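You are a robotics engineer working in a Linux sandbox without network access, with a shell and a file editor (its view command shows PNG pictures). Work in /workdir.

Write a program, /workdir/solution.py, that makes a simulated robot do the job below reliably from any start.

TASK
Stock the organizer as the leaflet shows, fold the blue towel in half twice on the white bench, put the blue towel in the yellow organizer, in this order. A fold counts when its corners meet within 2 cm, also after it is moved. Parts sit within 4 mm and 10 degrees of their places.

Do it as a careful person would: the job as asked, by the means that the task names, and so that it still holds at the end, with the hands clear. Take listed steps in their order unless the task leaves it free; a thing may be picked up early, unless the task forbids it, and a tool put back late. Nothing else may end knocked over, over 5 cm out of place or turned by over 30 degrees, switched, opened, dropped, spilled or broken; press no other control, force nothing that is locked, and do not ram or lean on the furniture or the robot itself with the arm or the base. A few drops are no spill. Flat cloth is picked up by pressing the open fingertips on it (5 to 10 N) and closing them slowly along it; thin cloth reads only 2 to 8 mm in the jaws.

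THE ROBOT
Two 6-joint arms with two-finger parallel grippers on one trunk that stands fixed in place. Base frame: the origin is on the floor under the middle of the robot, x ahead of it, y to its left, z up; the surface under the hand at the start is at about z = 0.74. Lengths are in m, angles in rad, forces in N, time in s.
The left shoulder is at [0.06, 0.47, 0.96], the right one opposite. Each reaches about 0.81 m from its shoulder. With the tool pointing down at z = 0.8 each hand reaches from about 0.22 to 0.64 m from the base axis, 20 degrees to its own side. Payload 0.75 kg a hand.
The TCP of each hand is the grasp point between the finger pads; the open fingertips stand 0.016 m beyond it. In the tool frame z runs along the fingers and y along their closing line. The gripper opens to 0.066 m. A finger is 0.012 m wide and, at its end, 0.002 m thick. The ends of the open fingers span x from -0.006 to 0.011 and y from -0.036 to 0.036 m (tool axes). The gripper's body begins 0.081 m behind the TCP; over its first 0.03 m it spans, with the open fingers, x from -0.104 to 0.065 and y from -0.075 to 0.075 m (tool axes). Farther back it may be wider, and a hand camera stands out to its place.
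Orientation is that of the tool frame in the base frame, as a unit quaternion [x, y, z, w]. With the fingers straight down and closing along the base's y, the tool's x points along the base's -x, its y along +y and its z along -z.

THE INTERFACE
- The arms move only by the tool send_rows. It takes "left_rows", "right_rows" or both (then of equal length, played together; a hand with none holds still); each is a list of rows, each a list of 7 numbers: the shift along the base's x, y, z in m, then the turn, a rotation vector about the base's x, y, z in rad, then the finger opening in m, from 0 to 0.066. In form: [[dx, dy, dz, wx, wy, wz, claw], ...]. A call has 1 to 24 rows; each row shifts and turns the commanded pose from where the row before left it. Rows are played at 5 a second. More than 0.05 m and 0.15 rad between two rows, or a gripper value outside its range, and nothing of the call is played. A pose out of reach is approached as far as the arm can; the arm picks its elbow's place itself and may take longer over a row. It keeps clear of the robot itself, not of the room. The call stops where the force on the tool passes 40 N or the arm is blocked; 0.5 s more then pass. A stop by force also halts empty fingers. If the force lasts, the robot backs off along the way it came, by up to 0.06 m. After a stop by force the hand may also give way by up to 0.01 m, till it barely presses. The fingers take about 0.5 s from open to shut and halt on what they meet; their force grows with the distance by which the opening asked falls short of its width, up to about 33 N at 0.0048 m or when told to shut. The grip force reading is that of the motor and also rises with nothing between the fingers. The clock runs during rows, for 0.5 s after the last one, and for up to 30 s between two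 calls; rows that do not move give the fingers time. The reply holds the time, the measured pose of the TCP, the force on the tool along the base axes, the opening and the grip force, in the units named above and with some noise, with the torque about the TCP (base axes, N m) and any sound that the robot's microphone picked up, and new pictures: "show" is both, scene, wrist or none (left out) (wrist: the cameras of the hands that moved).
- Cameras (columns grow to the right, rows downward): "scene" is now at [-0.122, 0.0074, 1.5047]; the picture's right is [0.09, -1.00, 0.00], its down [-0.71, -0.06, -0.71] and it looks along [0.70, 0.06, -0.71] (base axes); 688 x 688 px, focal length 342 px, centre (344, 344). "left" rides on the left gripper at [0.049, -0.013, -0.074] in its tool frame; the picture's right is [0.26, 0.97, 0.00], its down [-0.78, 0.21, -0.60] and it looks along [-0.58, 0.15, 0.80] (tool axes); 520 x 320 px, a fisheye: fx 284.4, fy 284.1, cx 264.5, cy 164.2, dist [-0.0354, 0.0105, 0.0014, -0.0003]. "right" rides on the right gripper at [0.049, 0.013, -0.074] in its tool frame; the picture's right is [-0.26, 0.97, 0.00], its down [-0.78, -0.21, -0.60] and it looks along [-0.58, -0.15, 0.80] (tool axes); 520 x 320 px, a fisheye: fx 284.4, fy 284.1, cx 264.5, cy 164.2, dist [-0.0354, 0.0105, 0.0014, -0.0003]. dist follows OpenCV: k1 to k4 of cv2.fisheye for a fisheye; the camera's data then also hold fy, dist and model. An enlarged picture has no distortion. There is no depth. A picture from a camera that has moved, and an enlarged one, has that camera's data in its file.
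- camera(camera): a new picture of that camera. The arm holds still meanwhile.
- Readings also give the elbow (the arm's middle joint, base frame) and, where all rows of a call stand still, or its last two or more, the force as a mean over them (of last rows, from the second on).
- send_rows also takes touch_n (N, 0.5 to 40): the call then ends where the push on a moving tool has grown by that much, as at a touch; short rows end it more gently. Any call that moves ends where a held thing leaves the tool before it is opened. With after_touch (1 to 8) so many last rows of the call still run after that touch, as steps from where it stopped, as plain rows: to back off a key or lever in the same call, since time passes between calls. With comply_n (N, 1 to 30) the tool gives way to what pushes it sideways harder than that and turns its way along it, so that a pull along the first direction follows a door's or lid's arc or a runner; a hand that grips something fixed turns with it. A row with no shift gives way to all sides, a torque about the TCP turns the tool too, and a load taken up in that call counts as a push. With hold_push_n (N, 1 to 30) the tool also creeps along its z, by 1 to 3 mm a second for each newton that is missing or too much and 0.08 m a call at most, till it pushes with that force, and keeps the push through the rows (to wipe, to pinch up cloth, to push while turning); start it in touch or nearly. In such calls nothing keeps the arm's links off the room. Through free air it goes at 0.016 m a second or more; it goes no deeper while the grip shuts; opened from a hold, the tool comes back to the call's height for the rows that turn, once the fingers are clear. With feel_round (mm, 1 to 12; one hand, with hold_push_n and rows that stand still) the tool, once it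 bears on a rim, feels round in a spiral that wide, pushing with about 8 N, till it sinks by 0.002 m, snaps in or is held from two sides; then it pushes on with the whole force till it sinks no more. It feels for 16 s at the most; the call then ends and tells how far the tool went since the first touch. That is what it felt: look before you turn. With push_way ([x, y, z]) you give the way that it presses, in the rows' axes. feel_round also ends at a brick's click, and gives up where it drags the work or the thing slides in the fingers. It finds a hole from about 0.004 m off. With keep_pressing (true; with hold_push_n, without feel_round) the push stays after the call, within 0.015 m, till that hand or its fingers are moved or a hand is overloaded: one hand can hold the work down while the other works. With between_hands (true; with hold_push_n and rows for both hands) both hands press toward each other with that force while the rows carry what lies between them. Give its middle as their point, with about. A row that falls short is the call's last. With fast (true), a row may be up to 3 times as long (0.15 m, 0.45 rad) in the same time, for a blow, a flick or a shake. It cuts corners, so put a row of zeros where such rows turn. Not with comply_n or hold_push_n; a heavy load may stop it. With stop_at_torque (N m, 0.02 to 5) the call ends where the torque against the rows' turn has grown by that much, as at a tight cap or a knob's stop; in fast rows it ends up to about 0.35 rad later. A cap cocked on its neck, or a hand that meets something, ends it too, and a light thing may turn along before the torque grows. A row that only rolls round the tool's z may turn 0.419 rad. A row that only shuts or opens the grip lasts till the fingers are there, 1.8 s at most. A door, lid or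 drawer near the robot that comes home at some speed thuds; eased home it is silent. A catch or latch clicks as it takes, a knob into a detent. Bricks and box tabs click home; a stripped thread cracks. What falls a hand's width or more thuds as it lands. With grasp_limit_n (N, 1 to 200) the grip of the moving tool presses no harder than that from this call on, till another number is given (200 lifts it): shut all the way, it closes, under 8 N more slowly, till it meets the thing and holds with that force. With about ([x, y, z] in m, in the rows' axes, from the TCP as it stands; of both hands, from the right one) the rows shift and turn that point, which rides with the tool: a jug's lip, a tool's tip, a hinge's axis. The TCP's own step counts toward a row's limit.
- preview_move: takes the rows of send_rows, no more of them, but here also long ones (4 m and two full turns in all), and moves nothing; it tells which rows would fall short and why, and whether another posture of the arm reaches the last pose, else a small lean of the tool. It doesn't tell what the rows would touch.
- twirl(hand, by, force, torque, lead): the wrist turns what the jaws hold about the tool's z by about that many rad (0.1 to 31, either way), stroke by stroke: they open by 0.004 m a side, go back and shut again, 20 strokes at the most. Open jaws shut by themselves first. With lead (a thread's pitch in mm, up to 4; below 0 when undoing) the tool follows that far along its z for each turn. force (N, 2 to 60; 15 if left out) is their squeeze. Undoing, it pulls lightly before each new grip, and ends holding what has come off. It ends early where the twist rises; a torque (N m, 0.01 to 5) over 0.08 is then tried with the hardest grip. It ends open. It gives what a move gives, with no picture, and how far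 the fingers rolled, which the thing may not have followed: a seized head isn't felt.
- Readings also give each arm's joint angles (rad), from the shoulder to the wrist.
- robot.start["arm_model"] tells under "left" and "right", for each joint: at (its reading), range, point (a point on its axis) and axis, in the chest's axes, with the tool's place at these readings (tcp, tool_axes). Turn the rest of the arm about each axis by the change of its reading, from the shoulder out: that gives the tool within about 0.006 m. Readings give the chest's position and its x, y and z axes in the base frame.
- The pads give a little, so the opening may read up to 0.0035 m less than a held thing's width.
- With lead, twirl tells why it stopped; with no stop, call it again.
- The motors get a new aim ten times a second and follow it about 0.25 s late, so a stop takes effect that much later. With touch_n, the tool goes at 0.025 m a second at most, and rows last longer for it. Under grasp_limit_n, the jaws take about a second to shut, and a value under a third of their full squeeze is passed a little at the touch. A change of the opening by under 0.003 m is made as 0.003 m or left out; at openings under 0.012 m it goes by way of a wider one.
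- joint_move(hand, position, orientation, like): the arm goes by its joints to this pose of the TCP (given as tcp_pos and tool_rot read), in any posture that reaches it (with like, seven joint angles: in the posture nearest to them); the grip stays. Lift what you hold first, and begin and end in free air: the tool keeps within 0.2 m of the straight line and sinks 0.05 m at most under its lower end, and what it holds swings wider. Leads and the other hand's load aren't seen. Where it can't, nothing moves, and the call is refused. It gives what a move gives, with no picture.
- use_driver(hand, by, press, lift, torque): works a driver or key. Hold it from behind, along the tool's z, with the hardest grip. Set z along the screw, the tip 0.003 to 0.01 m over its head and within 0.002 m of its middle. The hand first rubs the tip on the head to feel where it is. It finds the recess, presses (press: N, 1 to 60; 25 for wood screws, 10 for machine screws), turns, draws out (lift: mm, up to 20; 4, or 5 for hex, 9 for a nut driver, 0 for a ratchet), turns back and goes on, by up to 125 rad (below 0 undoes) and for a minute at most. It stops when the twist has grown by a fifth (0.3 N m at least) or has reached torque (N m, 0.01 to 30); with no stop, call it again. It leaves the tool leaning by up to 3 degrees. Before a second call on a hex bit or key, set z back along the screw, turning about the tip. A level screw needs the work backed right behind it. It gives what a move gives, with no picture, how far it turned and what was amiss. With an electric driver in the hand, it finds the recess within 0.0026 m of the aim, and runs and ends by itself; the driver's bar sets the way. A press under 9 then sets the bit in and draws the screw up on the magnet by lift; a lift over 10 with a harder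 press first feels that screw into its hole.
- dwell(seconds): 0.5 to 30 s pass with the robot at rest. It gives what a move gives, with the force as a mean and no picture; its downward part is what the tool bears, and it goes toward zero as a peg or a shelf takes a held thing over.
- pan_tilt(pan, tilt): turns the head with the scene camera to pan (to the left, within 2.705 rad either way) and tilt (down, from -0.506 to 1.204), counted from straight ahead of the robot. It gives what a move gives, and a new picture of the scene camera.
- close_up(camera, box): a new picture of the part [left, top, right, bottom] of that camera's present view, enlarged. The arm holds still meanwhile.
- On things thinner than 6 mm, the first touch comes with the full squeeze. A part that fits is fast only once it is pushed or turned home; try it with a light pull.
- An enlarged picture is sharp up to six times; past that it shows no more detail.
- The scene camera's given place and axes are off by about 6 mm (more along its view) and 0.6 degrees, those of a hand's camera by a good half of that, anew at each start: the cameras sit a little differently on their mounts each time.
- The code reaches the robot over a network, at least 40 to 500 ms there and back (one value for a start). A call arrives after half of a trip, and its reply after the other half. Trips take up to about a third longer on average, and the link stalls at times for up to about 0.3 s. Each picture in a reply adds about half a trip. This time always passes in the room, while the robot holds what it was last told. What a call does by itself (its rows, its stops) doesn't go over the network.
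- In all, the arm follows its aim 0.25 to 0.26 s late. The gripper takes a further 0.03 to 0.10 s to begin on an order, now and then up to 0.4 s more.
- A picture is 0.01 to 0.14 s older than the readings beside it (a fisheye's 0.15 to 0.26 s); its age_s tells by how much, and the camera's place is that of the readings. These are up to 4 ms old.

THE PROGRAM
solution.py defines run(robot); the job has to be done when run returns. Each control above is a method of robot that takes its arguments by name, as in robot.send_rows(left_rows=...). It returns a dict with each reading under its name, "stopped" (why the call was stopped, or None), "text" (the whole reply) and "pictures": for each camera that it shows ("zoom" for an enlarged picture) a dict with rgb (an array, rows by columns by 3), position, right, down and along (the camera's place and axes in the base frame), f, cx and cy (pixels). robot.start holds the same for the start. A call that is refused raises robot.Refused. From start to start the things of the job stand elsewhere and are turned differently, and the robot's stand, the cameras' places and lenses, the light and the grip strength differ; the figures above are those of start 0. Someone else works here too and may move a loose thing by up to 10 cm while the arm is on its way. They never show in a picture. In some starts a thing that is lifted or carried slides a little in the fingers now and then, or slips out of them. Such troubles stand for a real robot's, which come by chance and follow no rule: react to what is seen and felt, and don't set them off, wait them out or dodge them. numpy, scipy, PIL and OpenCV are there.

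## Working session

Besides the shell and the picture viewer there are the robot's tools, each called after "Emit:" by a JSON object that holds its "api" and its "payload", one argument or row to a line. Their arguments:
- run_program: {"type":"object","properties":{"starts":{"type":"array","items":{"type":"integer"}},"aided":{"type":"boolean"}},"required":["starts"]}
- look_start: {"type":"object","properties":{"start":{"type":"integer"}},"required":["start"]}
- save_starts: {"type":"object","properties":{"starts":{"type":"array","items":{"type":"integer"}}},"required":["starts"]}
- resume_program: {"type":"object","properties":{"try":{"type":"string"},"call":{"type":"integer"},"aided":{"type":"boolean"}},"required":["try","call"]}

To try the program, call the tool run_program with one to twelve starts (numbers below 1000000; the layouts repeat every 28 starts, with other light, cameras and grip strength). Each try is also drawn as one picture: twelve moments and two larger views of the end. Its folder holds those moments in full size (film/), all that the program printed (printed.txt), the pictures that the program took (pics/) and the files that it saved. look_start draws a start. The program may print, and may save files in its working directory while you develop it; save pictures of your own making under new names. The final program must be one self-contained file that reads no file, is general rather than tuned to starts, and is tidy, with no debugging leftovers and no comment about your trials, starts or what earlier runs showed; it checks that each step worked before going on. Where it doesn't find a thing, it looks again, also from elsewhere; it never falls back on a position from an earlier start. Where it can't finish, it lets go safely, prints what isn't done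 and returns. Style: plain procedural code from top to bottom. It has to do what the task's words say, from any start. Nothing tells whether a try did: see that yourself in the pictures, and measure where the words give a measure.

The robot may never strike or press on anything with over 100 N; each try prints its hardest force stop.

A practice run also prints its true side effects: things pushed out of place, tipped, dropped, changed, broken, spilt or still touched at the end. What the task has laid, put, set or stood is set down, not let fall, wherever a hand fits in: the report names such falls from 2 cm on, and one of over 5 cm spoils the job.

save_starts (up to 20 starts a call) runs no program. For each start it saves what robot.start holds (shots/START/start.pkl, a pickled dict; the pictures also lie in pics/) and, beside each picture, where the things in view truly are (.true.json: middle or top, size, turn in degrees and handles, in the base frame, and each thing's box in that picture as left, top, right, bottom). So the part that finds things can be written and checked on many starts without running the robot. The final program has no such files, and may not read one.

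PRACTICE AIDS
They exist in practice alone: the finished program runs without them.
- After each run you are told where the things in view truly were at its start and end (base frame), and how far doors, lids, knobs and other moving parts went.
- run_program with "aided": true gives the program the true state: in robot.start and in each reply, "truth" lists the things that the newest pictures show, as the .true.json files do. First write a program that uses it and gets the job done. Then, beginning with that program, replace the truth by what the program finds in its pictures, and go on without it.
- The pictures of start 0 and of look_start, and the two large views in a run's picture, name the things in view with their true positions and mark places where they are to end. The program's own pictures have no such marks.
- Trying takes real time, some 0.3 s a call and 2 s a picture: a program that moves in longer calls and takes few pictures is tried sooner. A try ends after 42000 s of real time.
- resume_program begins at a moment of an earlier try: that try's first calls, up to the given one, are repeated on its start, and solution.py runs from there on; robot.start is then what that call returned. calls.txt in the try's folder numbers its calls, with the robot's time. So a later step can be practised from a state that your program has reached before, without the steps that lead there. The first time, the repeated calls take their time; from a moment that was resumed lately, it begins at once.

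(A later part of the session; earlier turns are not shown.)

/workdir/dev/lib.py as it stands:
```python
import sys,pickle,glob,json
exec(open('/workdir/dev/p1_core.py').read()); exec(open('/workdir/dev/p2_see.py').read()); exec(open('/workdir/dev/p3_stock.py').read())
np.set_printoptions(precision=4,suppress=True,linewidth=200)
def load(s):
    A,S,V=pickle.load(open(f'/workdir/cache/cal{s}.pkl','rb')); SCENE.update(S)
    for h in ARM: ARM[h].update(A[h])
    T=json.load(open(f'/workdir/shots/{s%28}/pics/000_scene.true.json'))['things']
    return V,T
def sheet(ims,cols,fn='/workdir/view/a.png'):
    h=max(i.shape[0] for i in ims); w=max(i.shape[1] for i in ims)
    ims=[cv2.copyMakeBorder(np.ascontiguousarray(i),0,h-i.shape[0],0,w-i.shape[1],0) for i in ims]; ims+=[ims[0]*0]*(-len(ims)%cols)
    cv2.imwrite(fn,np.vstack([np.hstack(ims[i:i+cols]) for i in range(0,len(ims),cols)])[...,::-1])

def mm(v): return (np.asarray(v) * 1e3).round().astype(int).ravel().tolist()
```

View /workdir/view/a.png

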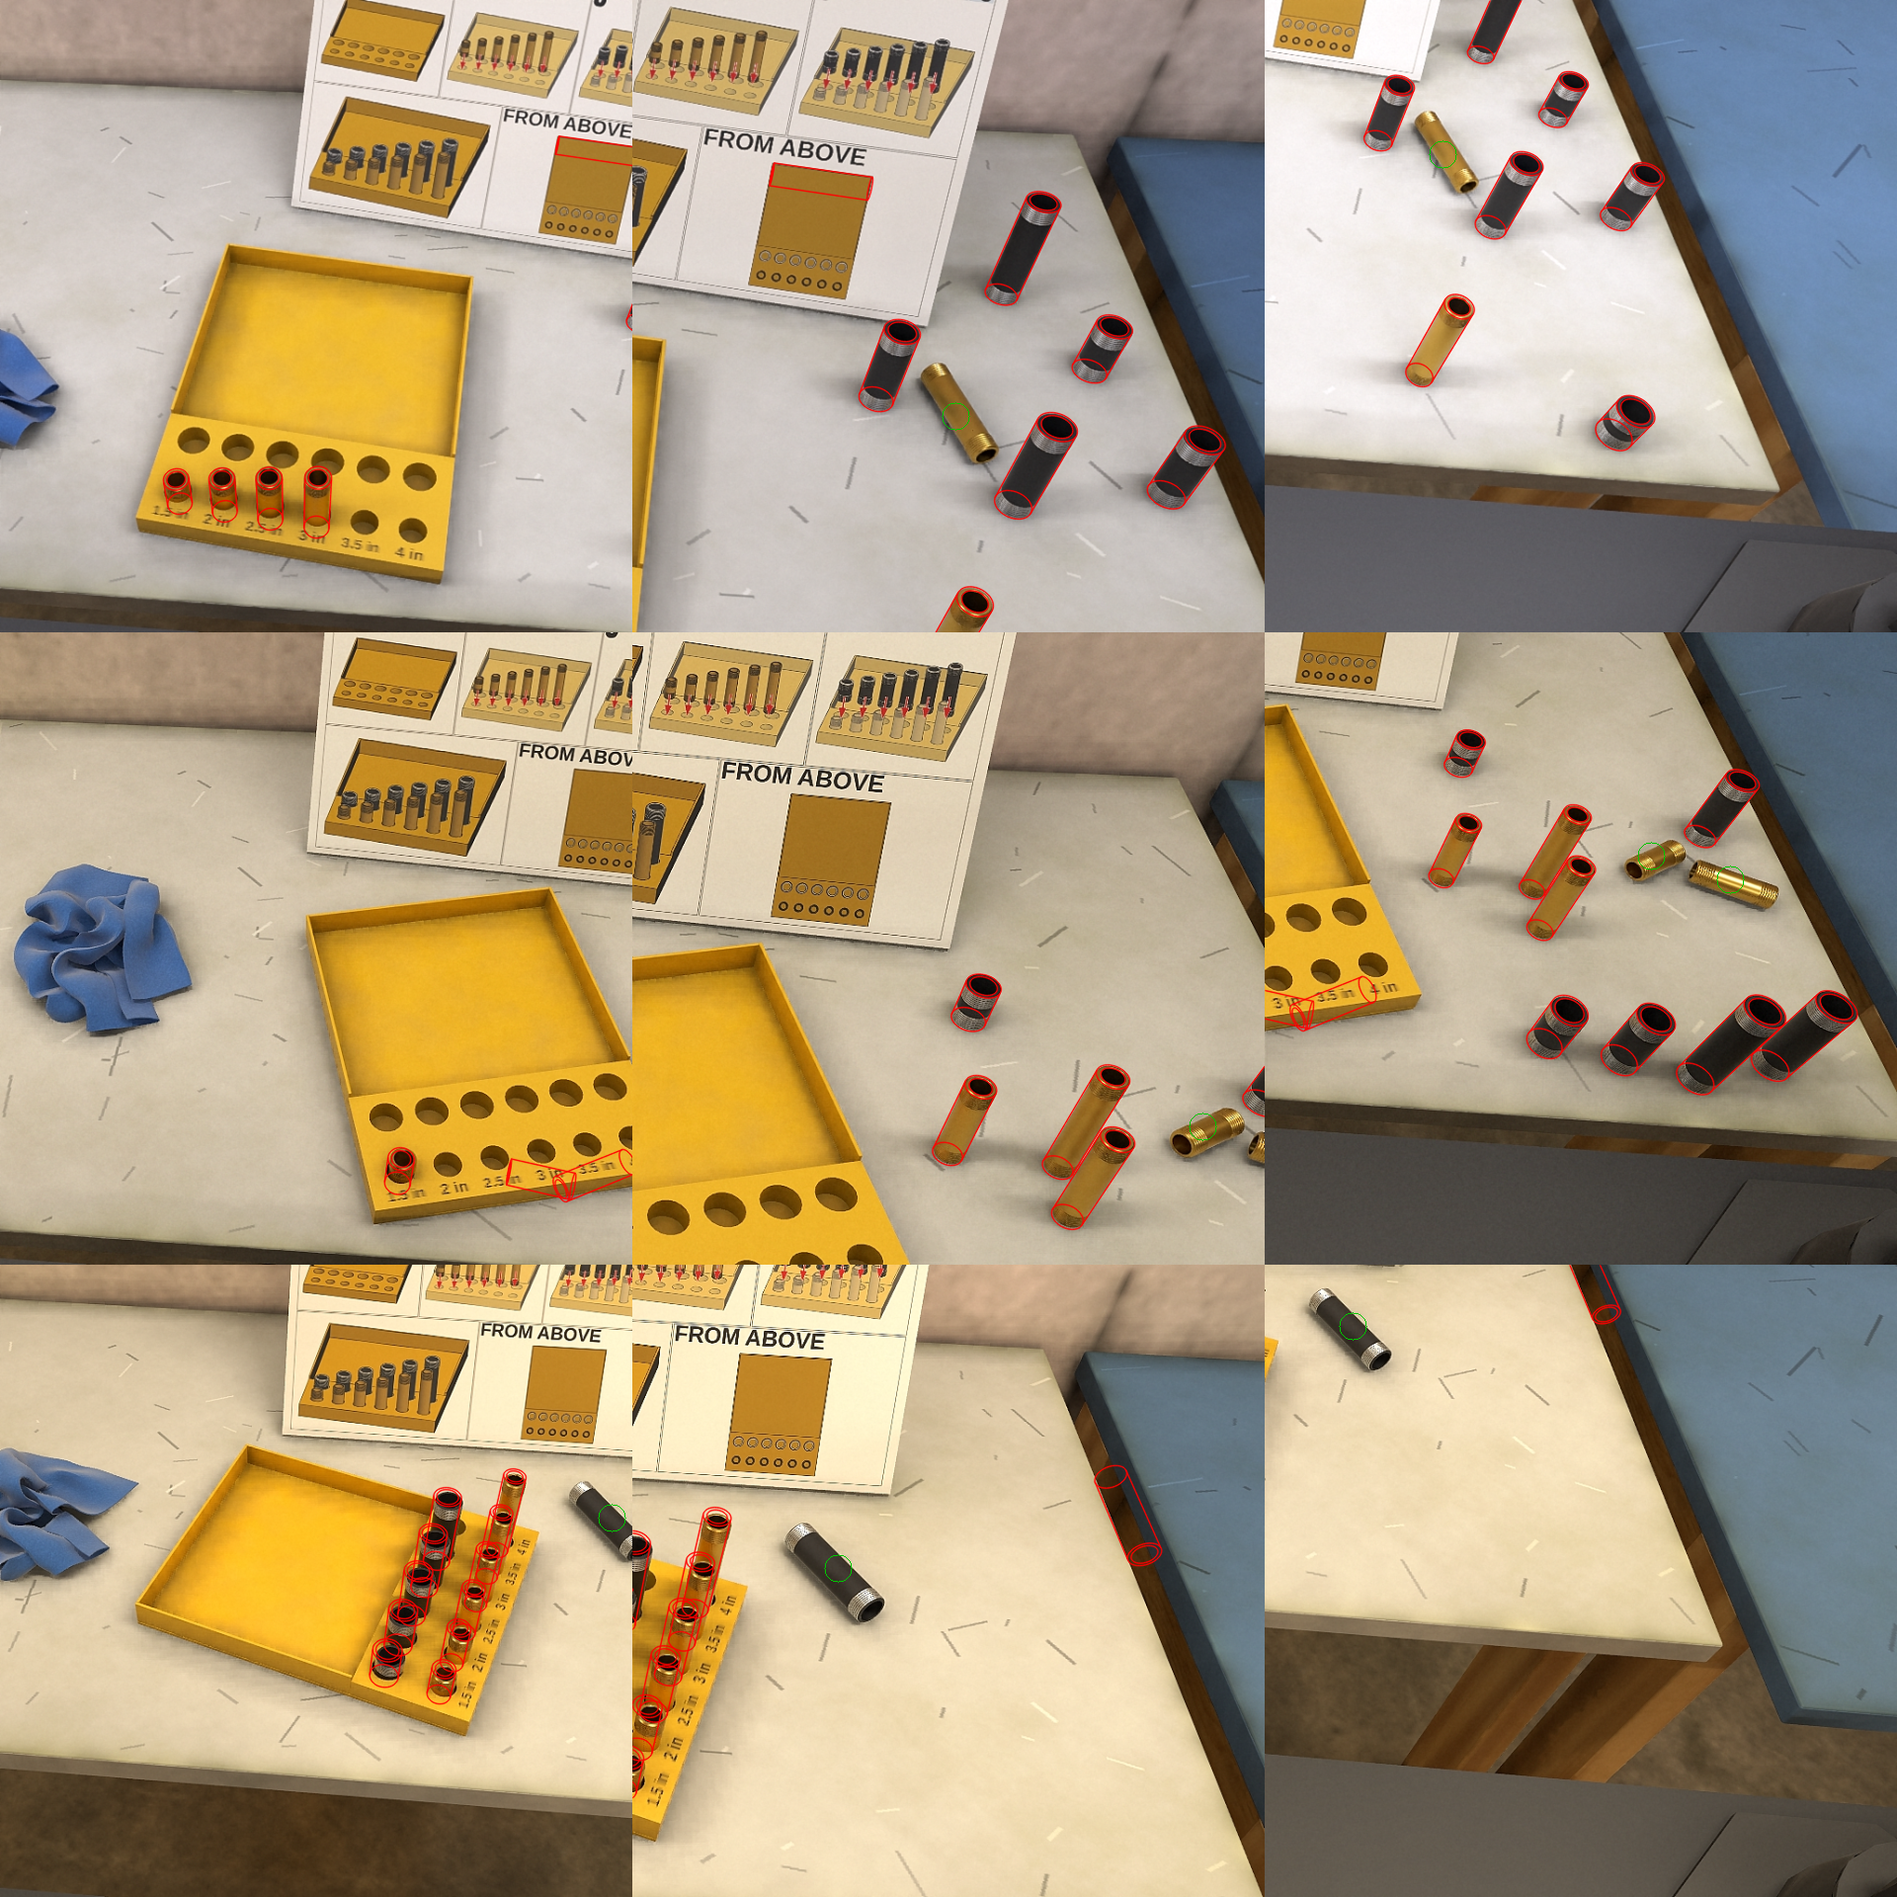

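```bash
cd /workdir; awk '$1>=153 && $1<=215' runs/024_start4/log.txt | cut -c1-130; echo; grep -E "MOVE|BACK|True|False" runs/024_start6/log.txt | cut -c1-90 | awk '/MOVE|BACK/{printf "\n%s :",$0; next}{printf " %s",($2=="True"?"T":"f")}'; for s in 8 9; do echo; grep -E "MOVE|BACK|True|False" runs/024_start$s/log.txt | cut -c1-90 | awk '/MOVE|BACK/{printf "\n%s :",$0; next}{printf " %s",($2=="True"?"T":"f")}'; done
```

```text
153 MOVE 4 in brass nipple right cost 0.1 (0, 0.018) hole
153     look pose [0, 0, 0] 0.00 seen 1.00
160   look 1.82 [1.4, 0.4]
169     shut w 0.0201 [-0.7, -0.5, 0.9]
169     look pose [0, 0, 0] 0.00 seen 1.54
175     over [0.2, -0.0, 1.5] dfoot [3.4, 0.8, -0.0]
178       aimed [-0.4, 0.2, 7.5]
180       sink [-3.3] [1.3 0.4 6.6]
181       sink [-3.4] [ 1.5  0.9 12. ]
182       sink [-3.4] [ 3.2  0.9 16. ]
182        False [0.6, -0.8, -3.4]
183     over [0.3, 0.2, 0.2] dfoot [-3.0, 0.0, -0.7]
189       aimed [-3.4, -0.3, 7.1]
191       sink [-2.7] [ 0.7 -0.4  7.8]
192       sink [-2.9] [ 0.4 -0.3 13.4]
193       sink [-3.3] [ 3.9  1.8 17.7]
193        False [-0.8, 0.3, -3.3]
194     over [-0.1, -0.1, -0.1] dfoot [1.7, 0.0, -1.0]
200       aimed [0.7, 0.8, 5.6]
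202       sink [-1.6] [2.  0.6 3.8]
203       sink [-4.1] [1.1 0.4 4.3]
204       sink [-6.8] [ 3.2 -0.4  4.6]
204        True [2.8, 0.6, -6.8]
205       end [1.6, 2.0, -17.5] [2.9 0.5 4.6]
209 NOPLAN 2 in brass nipple
209 SEARCH
215    check 1.5 in brass nipple 1.00
215    check 3 in brass nipple 1.00
215    check 3.5 in brass nipple 1.00
215    check 4 in brass nipple 0.00
215    check 2.5 in brass nipple 0.71
215    check 1.5 in black nipple 0.89
215    check 2 in black nipple 0.81
215    check 2.5 in black nipple 0.80
215    check 3 in black nipple 0.84
215    check 3.5 in black nipple 0.77
215    check 4 in black nipple 0.77
215 TRUTH se:4/0 lo:4/90 lo:606/90 se:5/0 se:3/0 lo:29/0 lo:4/0 lo:4/0 lo:4/0 lo:4/0 lo:5/0 lo:4/0
215 MOVE 2 in brass nipple right cost 6.8 (0.8, 0.018) [ 0.486  -0.478   0.7654]
215     look pose [0, 0, 15] 0.07 seen 1.00


5 MOVE 1.5 in brass nipple right cost 1.6 (0, 0.009) hole : T
51 MOVE 2 in brass nipple right cost 0.0 (0, 0.018) hole : T
83 MOVE 2.5 in brass nipple right cost 0.2 (0.15, 0.018) hole : T
115 MOVE 3 in brass nipple right cost 0.5 (0.3, 0.018) hole : f f f f f f f f f
243 BACK :
259 MOVE 3 in brass nipple right cost 1.2 (0.3, 0.032) hole : f T
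309 MOVE 3.5 in brass nipple right cost 3.7 (0.55, 0.018) hole : f f f f f f f f T
452 MOVE 4 in brass nipple right cost 6.0 (0.68, 0.018) hole : f f f f f f f f f
590 BACK :
605 MOVE 4 in brass nipple right cost 6.7 (0.68, 0.009) hole :

5 MOVE 1.5 in brass nipple right cost 4.7 (0.42, 0.018) [0.454  0.066  0.7631] :
44 MOVE 1.5 in brass nipple left cost 1.3 (0, 0.009) hole : T
82 MOVE 2 in brass nipple right cost 2.1 (0.42, 0.018) hole : f f f T
138 MOVE 2.5 in brass nipple right cost 0.4 (0.3, 0.018) hole : f f f f f T
210 MOVE 3 in brass nipple right cost 1.0 (0.15, 0.032) hole : T
238 MOVE 3.5 in brass nipple right cost 0.8 (0.3, 0.032) hole : f T
279 MOVE 4 in brass nipple right cost 0.0 (0, 0.018) hole : T
306 MOVE 1.5 in black nipple right cost 4.7 (0.42, 0.018) [0.454  0.066  0.7631] :
336 MOVE 1.5 in black nipple left cost 1.3 (0, 0.009) hole : T
371 MOVE 2 in black nipple right cost 3.0 (0, 0.018) [ 0.294  -0.126   0.7654] :
405 MOVE 2 in black nipple left cost 1.2 (0.3, 0.018) hole : T
445 MOVE 2.5 in black nipple right cost 3.1 (0.42, 0.009) hole : T
488 MOVE 3 in black nipple right cost 0.8 (0.3, 0.018) hole : f f f T
552 MOVE 3.5 in black nipple right cost 0.5 (0.15, 0.018) hole : T
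579 MOVE 4 in black nipple right cost 0.5 (0.15, 0.018) hole : f f

5 MOVE 2 in brass nipple right cost 0.1 (0, 0.018) hole : T
50 MOVE 2.5 in brass nipple right cost 0.1 (0, 0.018) hole : T
79 MOVE 3 in brass nipple right cost 0.4 (0.15, 0.018) hole : f T
118 MOVE 3.5 in brass nipple right cost 0.9 (0.3, 0.018) hole : f f T
167 MOVE 1.5 in brass nipple right cost 6.9 (0.8, 0.018) [ 0.582  -0.478   0.7591] :
201 MOVE 1.5 in brass nipple right cost 1.4 (0, 0.009) hole : f T
244 MOVE 4 in brass nipple right cost 2.8 (0.42, 0.009) hole : f f T
289 MOVE 1.5 in black nipple right cost 1.3 (0, 0.009) hole : T
319 MOVE 2 in black nipple right cost 0.9 (0.3, 0.018) hole : f f f f f T
407 MOVE 2.5 in black nipple right cost 1.8 (0.3, 0.009) hole : T
440 MOVE 3 in black nipple right cost 6.3 (0.68, 0.018) hole : T
487 MOVE 3.5 in black nipple right cost 4.6 (0.55, 0.009) hole : f T
546 MOVE 4 in black nipple right cost 7.7 (0.68, 0.009) hole :
581 MOVE 4 in black nipple right cost 13.4 (0.8, 0.032) [0.55   0.034  0.7948] :
612 MOVE 4 in black nipple right cost 14.7 (0.95, 0.018) [0.582  0.002  0.7948] :
```

```bash
cd /workdir; awk '$1>=115 && $1<=243' runs/024_start6/log.txt | grep -vE "sink" | cut -c1-90; ls runs/024_start6/k* | sed 's/.*\///' | tr '\n' ' ' | cut -c1-900; python3 dev/kv.py 024_start6 8 9 10 11 12 13
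```

```text
115 MOVE 3 in brass nipple right cost 0.5 (0.3, 0.018) hole
115     look pose [0, 0, 0] 0.11 seen 0.94
120   look 1.91 [1.8, 0.1]
129     shut w 0.0199 [-0.1, -0.7, 3.2]
129     look pose [4, -14, 0] 0.07 seen 1.07
139     over [-0.3, -0.5, 1.9] dfoot [0.8, 0.1, -2.4]
145       aimed [-0.6, 0.6, 1.7]
147        False [-0.4, 1.1, -1.8]
149     over [0.2, 0.3, -0.1] dfoot [-0.7, 0.0, 0.2]
156       aimed [-2.4, -0.5, -0.2]
158        False [-0.5, -0.4, -1.8]
159     over [0.0, -0.1, -0.1] dfoot [-0.3, 0.0, 0.1]
165       aimed [-0.5, 1.3, 1.2]
166        False [1.1, 1.0, 2.6]
168     look pose [4, -14, 0] 0.07 seen 1.10
176     over [-0.3, -0.0, -0.0] dfoot [0.6, 0.4, 0.1]
182       aimed [-0.2, -1.7, 2.2]
185        False [3.5, -1.3, -0.4]
186     over [0.1, 0.3, -0.1] dfoot [-0.3, 0.0, -1.0]
192       aimed [-2.7, -0.5, 2.1]
194        False [-0.9, -0.3, 2.1]
195     over [-0.0, -0.2, -0.0] dfoot [0.3, -0.4, 0.2]
202       aimed [-0.0, -0.4, 4.2]
203        False [1.4, -0.9, 3.6]
204     look pose [4, -14, 0] 0.07 seen 1.10
212     over [-0.2, -0.2, 0.6] dfoot [0.1, 0.1, 0.2]
219       aimed [-1.0, -1.3, 6.0]
221        False [-3.0, -2.0, -0.7]
223     over [0.2, 0.4, -0.6] dfoot [-0.4, 0.1, -1.2]
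229       aimed [-0.1, 2.0, 3.8]
230        False [1.7, 2.0, 2.0]
232     over [-0.1, -0.1, 0.4] dfoot [0.1, 0.1, 0.2]
238       aimed [0.3, -2.7, 4.3]
242        False [1.4, -1.8, -3.4]
243 BACK
k000_look.pkl k001_over.pkl k002_over.pkl k003_look.pkl k004_over.pkl k005_over.pkl k006_look.pkl k007_over.pkl k008_over.pkl k009_look.pkl k010_over.pkl k011_over.pkl k012_over.pkl k013_over.pkl k014_over.pkl k015_over.pkl k016_over.pkl k017_over.pkl k018_over.pkl k019_over.pkl k020_over.pkl k021_over.pkl k022_over.pkl k023_look.pkl k024_over.pkl k025_over.pkl k026_over.pkl k027_look.pkl k028_over.pkl k029_over.pkl k030_over.pkl k031_over.pkl k032_over.pkl k033_over.pkl k034_over.pkl k035_over.pkl k036_over.pkl k037_over.pkl k038_over.pkl k039_over.pkl k040_over.pkl k041_look.pkl k042_over.pkl k043_over.pkl k044_over.pkl k045_over.pkl k046_over.pkl k047_over.pkl k048_over.pkl k049_over.pkl k050_over.pkl k051_over.pkl k052_over.pkl k053_over.pkl k054_over.pkl k055_look.pkl k056_final.pkl 
```

View /workdir/view/a.png

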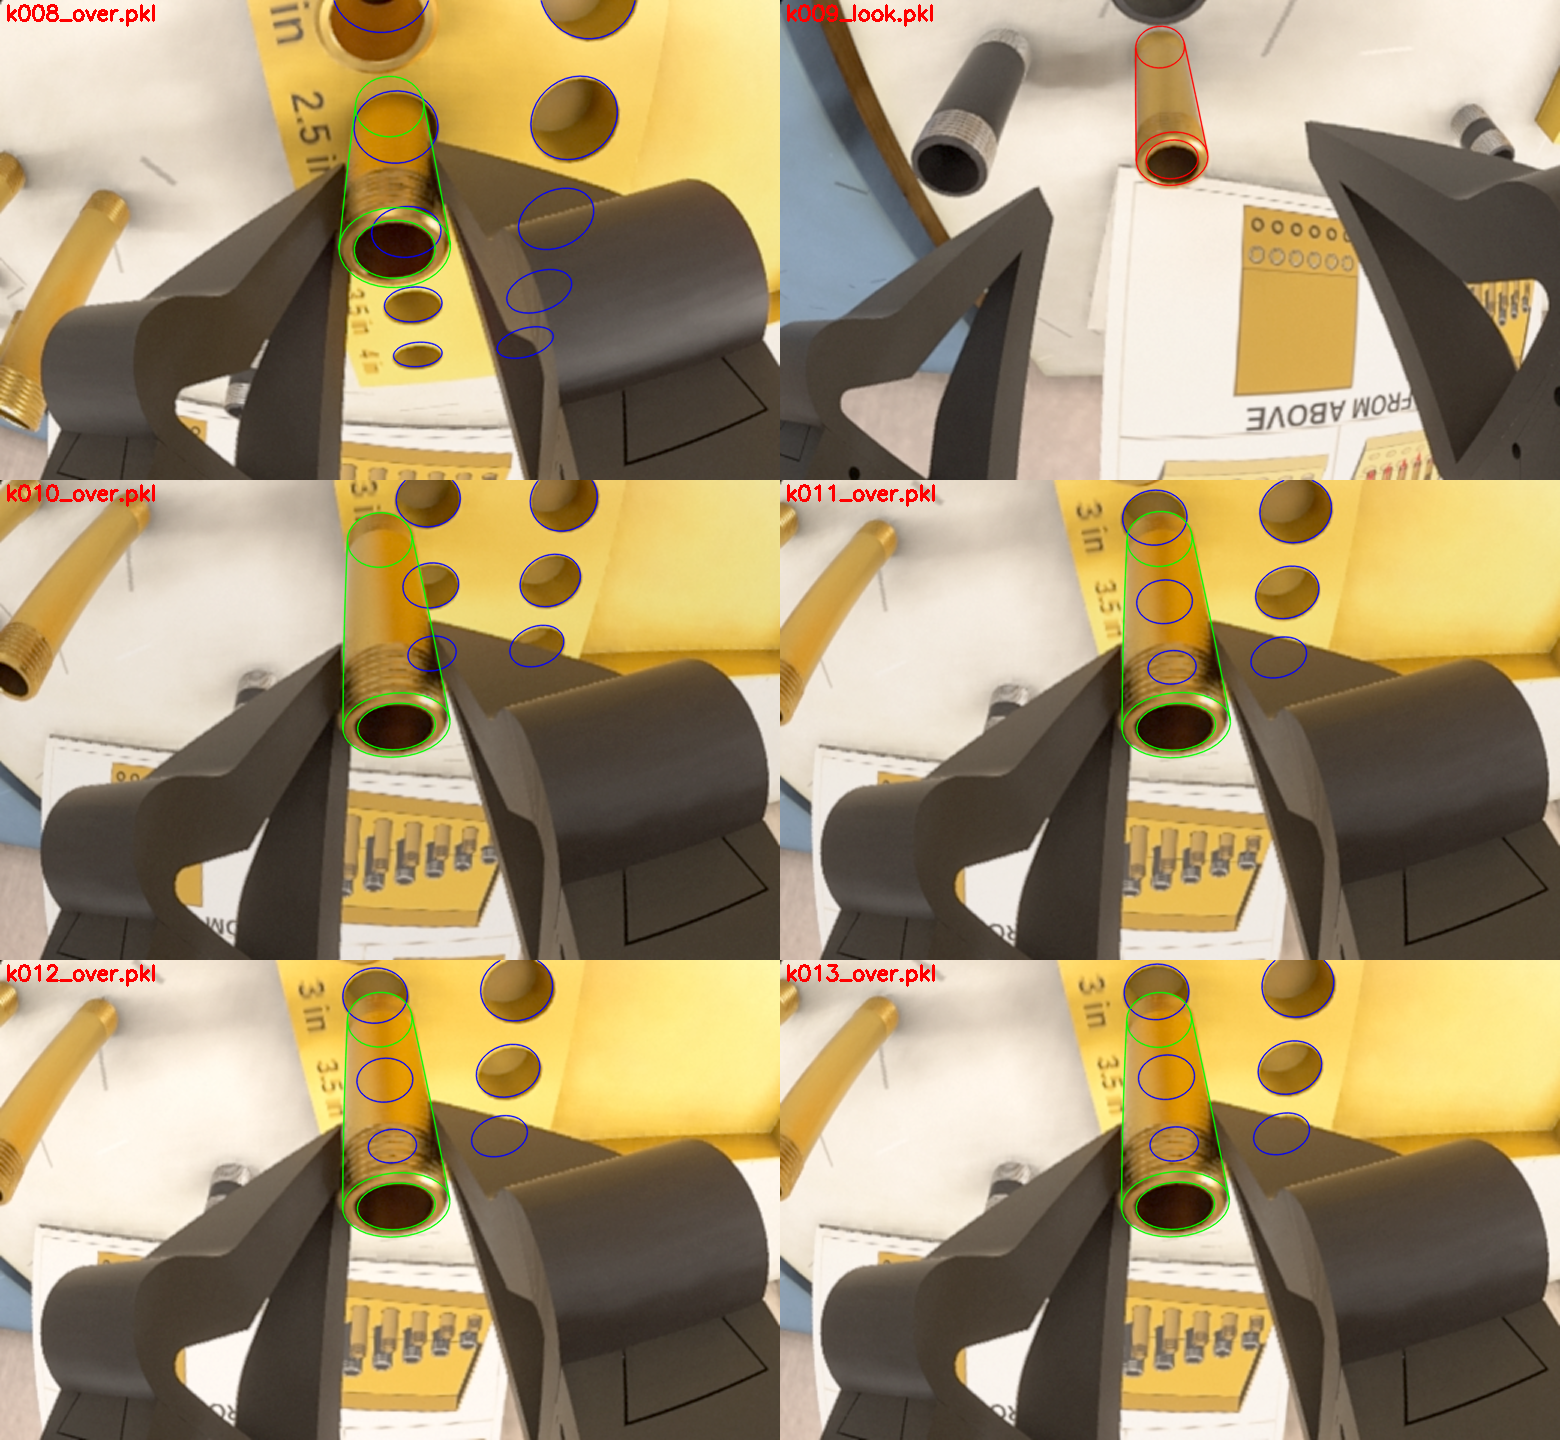

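```bash
cd /workdir; sed -n 60,165p dev/p1_core.py; sed -n 245,345p dev/p1_core.py
```

```text
def at(point, z):
    return np.array([point[0], point[1], z])


def tool(yaw, tilt=0.0):
    """Fingers down, closing across the heading yaw, their tips tilted toward that heading."""
    return rot_z(yaw) @ rot_y(-tilt) @ DOWN


def turn_between(a, b):
    return Rotation.from_matrix(b @ a.T).as_rotvec()


def yaw_of(hand, pose):
    """The hand's yaw, counted so that it lies within the wrist's range round the arm's own bearing."""
    outward = bearing(pose[0] - HAND * pose[1][:, 2] - SHOULDER[hand])
    return outward + wrap(bearing(pose[1][:, 1]) - np.pi / 2 - outward)


def line(hand, start, end, step=0.035, turn=0.13):
    """Poses between two poses, without the first, with the wrist going straight."""
    wrist, swing = start[0] - HAND * start[1][:, 2], yaw_of(hand, end) - yaw_of(hand, start)
    shift, lean = end[0] - HAND * end[1][:, 2] - wrist, turn_between(start[1], rot_z(-swing) @ end[1])
    count = max(1, int(np.ceil(max(norm(end[0] - start[0]) / step, np.hypot(swing, norm(lean)) / turn))))
    shares = np.arange(1, count + 1) / count
    turned = rot_z(swing * shares) @ rot(np.outer(shares, lean)) @ start[1]
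    return list(zip(wrist + np.outer(shares, shift) + HAND * turned[..., 2], turned))


# ---------------------------------------------------------------- the arm's model

def forward(hand, q):
    upper = rot_z(q[0]) @ rot_y(q[1])
    fore = upper @ rot_y(q[2])
    axes = fore @ rot_z(q[3]) @ rot_y(q[4]) @ rot_z(q[5])
    return SHOULDER[hand] + upper @ [0.0595, 0, 0.3] + FOREARM * fore[:, 2] + HAND * axes[:, 2], axes


def inverse(hand, position, axes):
    """The joint angles for a pose, or for many."""
    wrist = position - HAND * axes[..., 2] - SHOULDER[hand]
    fold = np.arccos(np.clip((norm(wrist) ** 2 - UPPER_ARM ** 2 - FOREARM ** 2) / (2 * UPPER_ARM * FOREARM), -1, 1))
    waist = np.arctan2(wrist[..., 1], wrist[..., 0])
    pitch = (np.arctan2(norm(wrist[..., :2]), wrist[..., 2]) + fold
             - np.arctan2(FOREARM * np.sin(fold), UPPER_ARM + FOREARM * np.cos(fold)))
    rest = np.swapaxes(rot_z(waist) @ rot_y(pitch), -1, -2) @ axes
    return np.stack([waist, pitch - fold - BEND, fold + BEND, np.arctan2(rest[..., 1, 2], rest[..., 0, 2]),
                     np.arccos(np.clip(rest[..., 2, 2], -1, 1)), np.arctan2(rest[..., 2, 1], -rest[..., 2, 0])], -1)


def reaches(hand, position, axes, reach=REACH):
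    span = norm(position - HAND * axes[..., 2] - SHOULDER[hand])
    q = np.abs(inverse(hand, position, axes))
    return (0.16 < span) & (span < reach) & (q[..., 3] < 1.6) & (0.25 < q[..., 4]) & (q[..., 4] < 2.08) & (q[..., 5] < 2.9)


def joint_error(q, error):
    """How far the joints truly are from their readings: an offset each, and a sag under the arm's weight."""
    upper, fore, hand = np.sin([q[1] + BEND, q[1] + q[2], q[1] + q[2] + q[4]])
    sag = error[12:14] * [(upper + 0.7 * fore + 0.15 * hand) / 1.5 - 0.8, fore + 0.2 * hand - 1]
    return error[:6] + [0, sag[0], sag[1], 0, 0, 0]


def true_pose(hand, read, error):
    q = inverse(hand, *read)
    return forward(hand, q + joint_error(q, error))


def read_joints(hand, pose):
    """The joint readings at which the tool truly has this pose."""
    q, error = inverse(hand, *pose), ARM[hand]['error']
    return q - joint_error(q - joint_error(q, error), error)


def lead(q, slack):
    """How far the command has to run ahead of the joints, slack being the way (-1 to 1) they last went."""
    out = UPPER_ARM * np.sin(q[1] + BEND) + FOREARM * np.sin(q[1] + q[2]) + HAND * np.sin(q[1] + q[2] + q[4])
    band = np.array([0.002, np.interp(out, [0.3, 0.4, 0.55], [0.013, 0.016, 0.02]), 0.007, 0.002, 0.002, 0.001])
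    return slack * band + [0, np.interp(out, [0.35, 0.55], [0, -0.016]), 0, 0, 0, 0]


def tcp(hand):
    return true_pose(hand, ARM[hand]['read'], ARM[hand]['error'])


# ---------------------------------------------------------------- cameras

def given_camera(picture):
    camera = dict(picture, pos=np.array(picture['position']))
    camera['axes'] = np.column_stack([picture['right'], picture['down'], picture['along']])
    return camera


def scene_camera(picture, error):
    camera = given_camera(picture)
    camera.update(pos=camera['pos'] + error[:3], axes=rot(error[3:]) @ camera['axes'])
    return camera


def hand_camera(picture, hand, read, error):
    camera = given_camera(picture)
    position, axes = true_pose(hand, read, error)
    camera.update(pos=position + axes @ ((camera['pos'] - read[0]) @ read[1] + error[6:9]),
                  axes=axes @ rot(error[9:12]) @ read[1].T @ camera['axes'])
# ---------------------------------------------------------------- moving

def note(reply):
    for hand, arm in ARM.items():
        if hand + '_tcp_pos' in reply:
            arm['read'] = np.array(reply[hand + '_tcp_pos']), Rotation.from_quat(reply[hand + '_tool_rot']).as_matrix()
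            arm['width'] = reply[hand + '_grip_width']
            arm['force'] = np.array(reply[hand + '_wrist_force'])
    return reply


def send(robot, commands, grips, **options):
    """Plays each hand's list of command poses, the first of which is where its command stands."""
    rows = {hand: [] for hand in commands}
    for k in range(1, len(next(iter(commands.values())))):
        steps = {hand: np.r_[poses[k][0] - poses[k - 1][0], turn_between(poses[k - 1][1], poses[k][1])]
                 for hand, poses in commands.items()}
        parts = int(max(max(norm(s[:3]) / 0.049, norm(s[3:]) / 0.147) for s in steps.values()) / (3 if 'fast' in options else 1)) + 1
        if 'fast' in options and parts > 1: log('      SPLIT row', parts, [mm(s) for s in steps.values()])  #dev
        for hand, step in steps.items():
            rows[hand] += [[*map(float, step / parts), float(grips[hand][k - 1])]] * parts
    count = len(next(iter(rows.values())))
    for first in range(0, count, 24):
        asked = {hand + '_rows': rows[hand][first:first + 24] for hand in rows}
        asked.update({name: value for name, value in options.items() if name != 'show' or first + 24 >= count})
        reply = note(robot.send_rows(**asked))
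        for hand in rows:
            ARM[hand]['grip'] = asked[hand + '_rows'][-1][6]
        if reply['stopped']:
            break
    return reply


def follow(robot, paths, grip=None, **options):
    """Moves each hand through its true poses, with the command leading the joints by their friction."""
    count = max(map(len, paths.values()))
    commands, grips = {}, {}
    for hand, path in paths.items():
        arm = ARM[hand]
        q = inverse(hand, *arm['read'])
        commands[hand] = [forward(hand, q + lead(q, arm['slack']))]
        for pose in path + path[-1:] * (count - len(path)):
            before, q = q, read_joints(hand, pose)
            arm['slack'] = np.clip(arm['slack'] + (q - before) / 0.0015, -1, 1)
            commands[hand].append(forward(hand, q + lead(q, arm['slack'])))
        grips[hand] = np.broadcast_to(arm['grip'] if grip is None else grip, count)
    return send(robot, commands, grips, **options)


def move(robot, hand, position, axes, step=0.035, **options):
    return follow(robot, {hand: line(hand, tcp(hand), (np.array(position, float), axes), step)}, **options)


def move_through(robot, hand, poses, step=0.035, **options):
    path = [tcp(hand)]
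    for pose in poses:
        path += line(hand, path[-1], pose, step)
    return follow(robot, {hand: path[1:]}, **options)


def settle(robot, hand, position, axes, within=0.0015, tries=3):
    """Corrects what is left of a move."""
    for _ in range(tries):
        if norm(tcp(hand)[0] - position) < within:
            break
        move(robot, hand, position, axes)


def hold_still(robot, hand, grips, **options):
    """Rows that move only the fingers."""
    still = [ARM[hand]['read']] * (len(grips) + 1)
    return send(robot, {hand: still}, {hand: grips}, **options)


def parked(hand):
    """A pose in which the arm hides nothing of the bench from the scene camera."""
    return np.array([0.22, 0.72 * SIDE[hand], 1.02]), tool(0.7 * SIDE[hand])


# ---------------------------------------------------------------- calibration on the bench's scratches

def scratches(camera, middle, half):
    """The scratches near a point: for each its ray in the camera's axes, then numbers for its shade and direction."""
    grid = level_grid(middle, half, 0.001)
    colour = cv2.GaussianBlur(sample(camera, grid).astype(np.float32), (0, 0), 0.8) + 1
    grey = colour.mean(2)
    bare = (np.ptp(colour, axis=2) < 0.33 * colour.max(2)) & (colour[..., 2] < 1.12 * colour[..., 0]) & (grey > 20)
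    if bare.sum() < 1000:
        return np.zeros((0, 6))
    bare &= grey > 0.42 * np.percentile(grey[bare], 85)
    bare &= camera['pos'][2] - BENCH > 0.5 * norm(grid - camera['pos'])
    bare = cv2.erode(bare.astype(np.uint8), np.ones((7, 7)))
    contrast = np.log((grey + 0.5) / (cv2.medianBlur(np.clip(grey, 0, 255).astype(np.uint8), 17) + 1.0))
    found = []
    for shade, least in ((-1, 0.055), (1, 0.045)):
        count, labels, stats, _ = cv2.connectedComponentsWithStats((shade * contrast > least).astype(np.uint8))
        for label in np.flatnonzero((stats[:, 4] >= 10) & (stats[:, 4] < 250)):
            left, top, width, height = stats[label, :4]
            cells = tuple(np.add(np.nonzero(labels[top:top + height, left:left + width] == label), [[top], [left]]))
            weights = shade * contrast[cells]
            if not bare[cells].all() or weights.max() < 1.5 * least:
```

```bash
cd /workdir; awk '$1>=139 && $1<=243' runs/024_start6/log.txt | grep -E "sink|aimed|False" | cut -c1-70 | awk '/aimed/{printf "\n"} {$1=""; printf "%s |",$0}'; echo; awk '$1>=452 && $1<=590' runs/024_start6/log.txt | grep -E "sink|aimed|False" | cut -c1-70 | awk '/aimed/{printf "\n"} {$1=""; printf "%s |",$0}'
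```

```text
 aimed [-0.6, 0.6, 1.7] | sink [0.3] [8.6 6.5 3.3] | sink [-1.8] [8.3 4.7 2.6] | False [-0.4, 1.1, -1.8] |
 aimed [-2.4, -0.5, -0.2] | sink [-0.1] [2.2 1.8 1.8] | sink [-1.8] [7.4 6.8 2.3] | False [-0.5, -0.4, -1.8] |
 aimed [-0.5, 1.3, 1.2] | sink [2.6] [-13.9 -11.6 0.9] | False [1.1, 1.0, 2.6] |
 aimed [-0.2, -1.7, 2.2] | sink [0.3] [6. 4.1 3.3] | sink [-0.4] [6.4 4.3 7.3] | False [3.5, -1.3, -0.4] |
 aimed [-2.7, -0.5, 2.1] | sink [2.1] [-2.4 -1.9 3.4] | False [-0.9, -0.3, 2.1] |
 aimed [-0.0, -0.4, 4.2] | sink [3.6] [0.2 0.8 4.1] | False [1.4, -0.9, 3.6] |
 aimed [-1.0, -1.3, 6.0] | sink [-0.7] [4.7 2.9 6.4] | sink [-0.7] [-1.4 -1.4 6.9] | False [-3.0, -2.0, -0.7] |
 aimed [-0.1, 2.0, 3.8] | sink [2.0] [2.5 2.2 4. ] | False [1.7, 2.0, 2.0] |
 aimed [0.3, -2.7, 4.3] | sink [-1.6] [8.1 5.8 3.5] | sink [-2.1] [-2.3 -2.9 2.7] | sink [-3.4] [3.3 2.8 3.9] | False [1.4, -1.8, -3.4] |

 aimed [-0.4, 1.3, 1.6] | sink [-3.0] [9.4 5.8 2.2] | sink [-4.3] [7.7 5.3 3.3] | sink [-4.3] [5.8 3.6 3.2] | False [-0.5, 1.2, -4.3] |
 aimed [-1.0, -1.3, 4.3] | sink [0.3] [5.6 4.1 4.7] | sink [-1.9] [5.8 4.7 4.2] | False [0.5, 0.7, -1.9] |
 aimed [-0.7, 0.8, 9.0] | sink [0.5] [-6.5 -4.9 3. ] | sink [0.7] [5.7 4. 4.2] | False [1.6, 1.3, 0.7] |
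 aimed [-0.5, -0.8, 7.6] | sink [-0.9] [2.1 2. 5.7] | sink [-1.2] [4.9 4.1 7.2] | False [-0.3, -1.8, -1.2] |
 aimed [-2.4, 0.1, 6.4] | sink [0.6] [0.8 0.5 4.3] | sink [0.6] [-0.7 -1.9 5.3] | False [-1.5, 2.2, 0.6] |
 aimed [0.3, -0.0, 8.0] | sink [0.5] [0.8 0.5 5.1] | sink [0.5] [7.4 4.8 6.4] | False [1.6, 0.9, 0.5] |
 aimed [-2.4, -0.5, 8.2] | sink [-0.5] [5.8 3.4 5.3] | sink [-0.6] [-2.4 -1. 6.5] | False [-0.8, 0.1, -0.6] |
 aimed [-1.0, 2.3, 6.8] | sink [0.6] [ 0.5 -0.2 6.1] | sink [0.6] [1.7 1.5 6.4] | False [0.9, 3.3, 0.6] |
```

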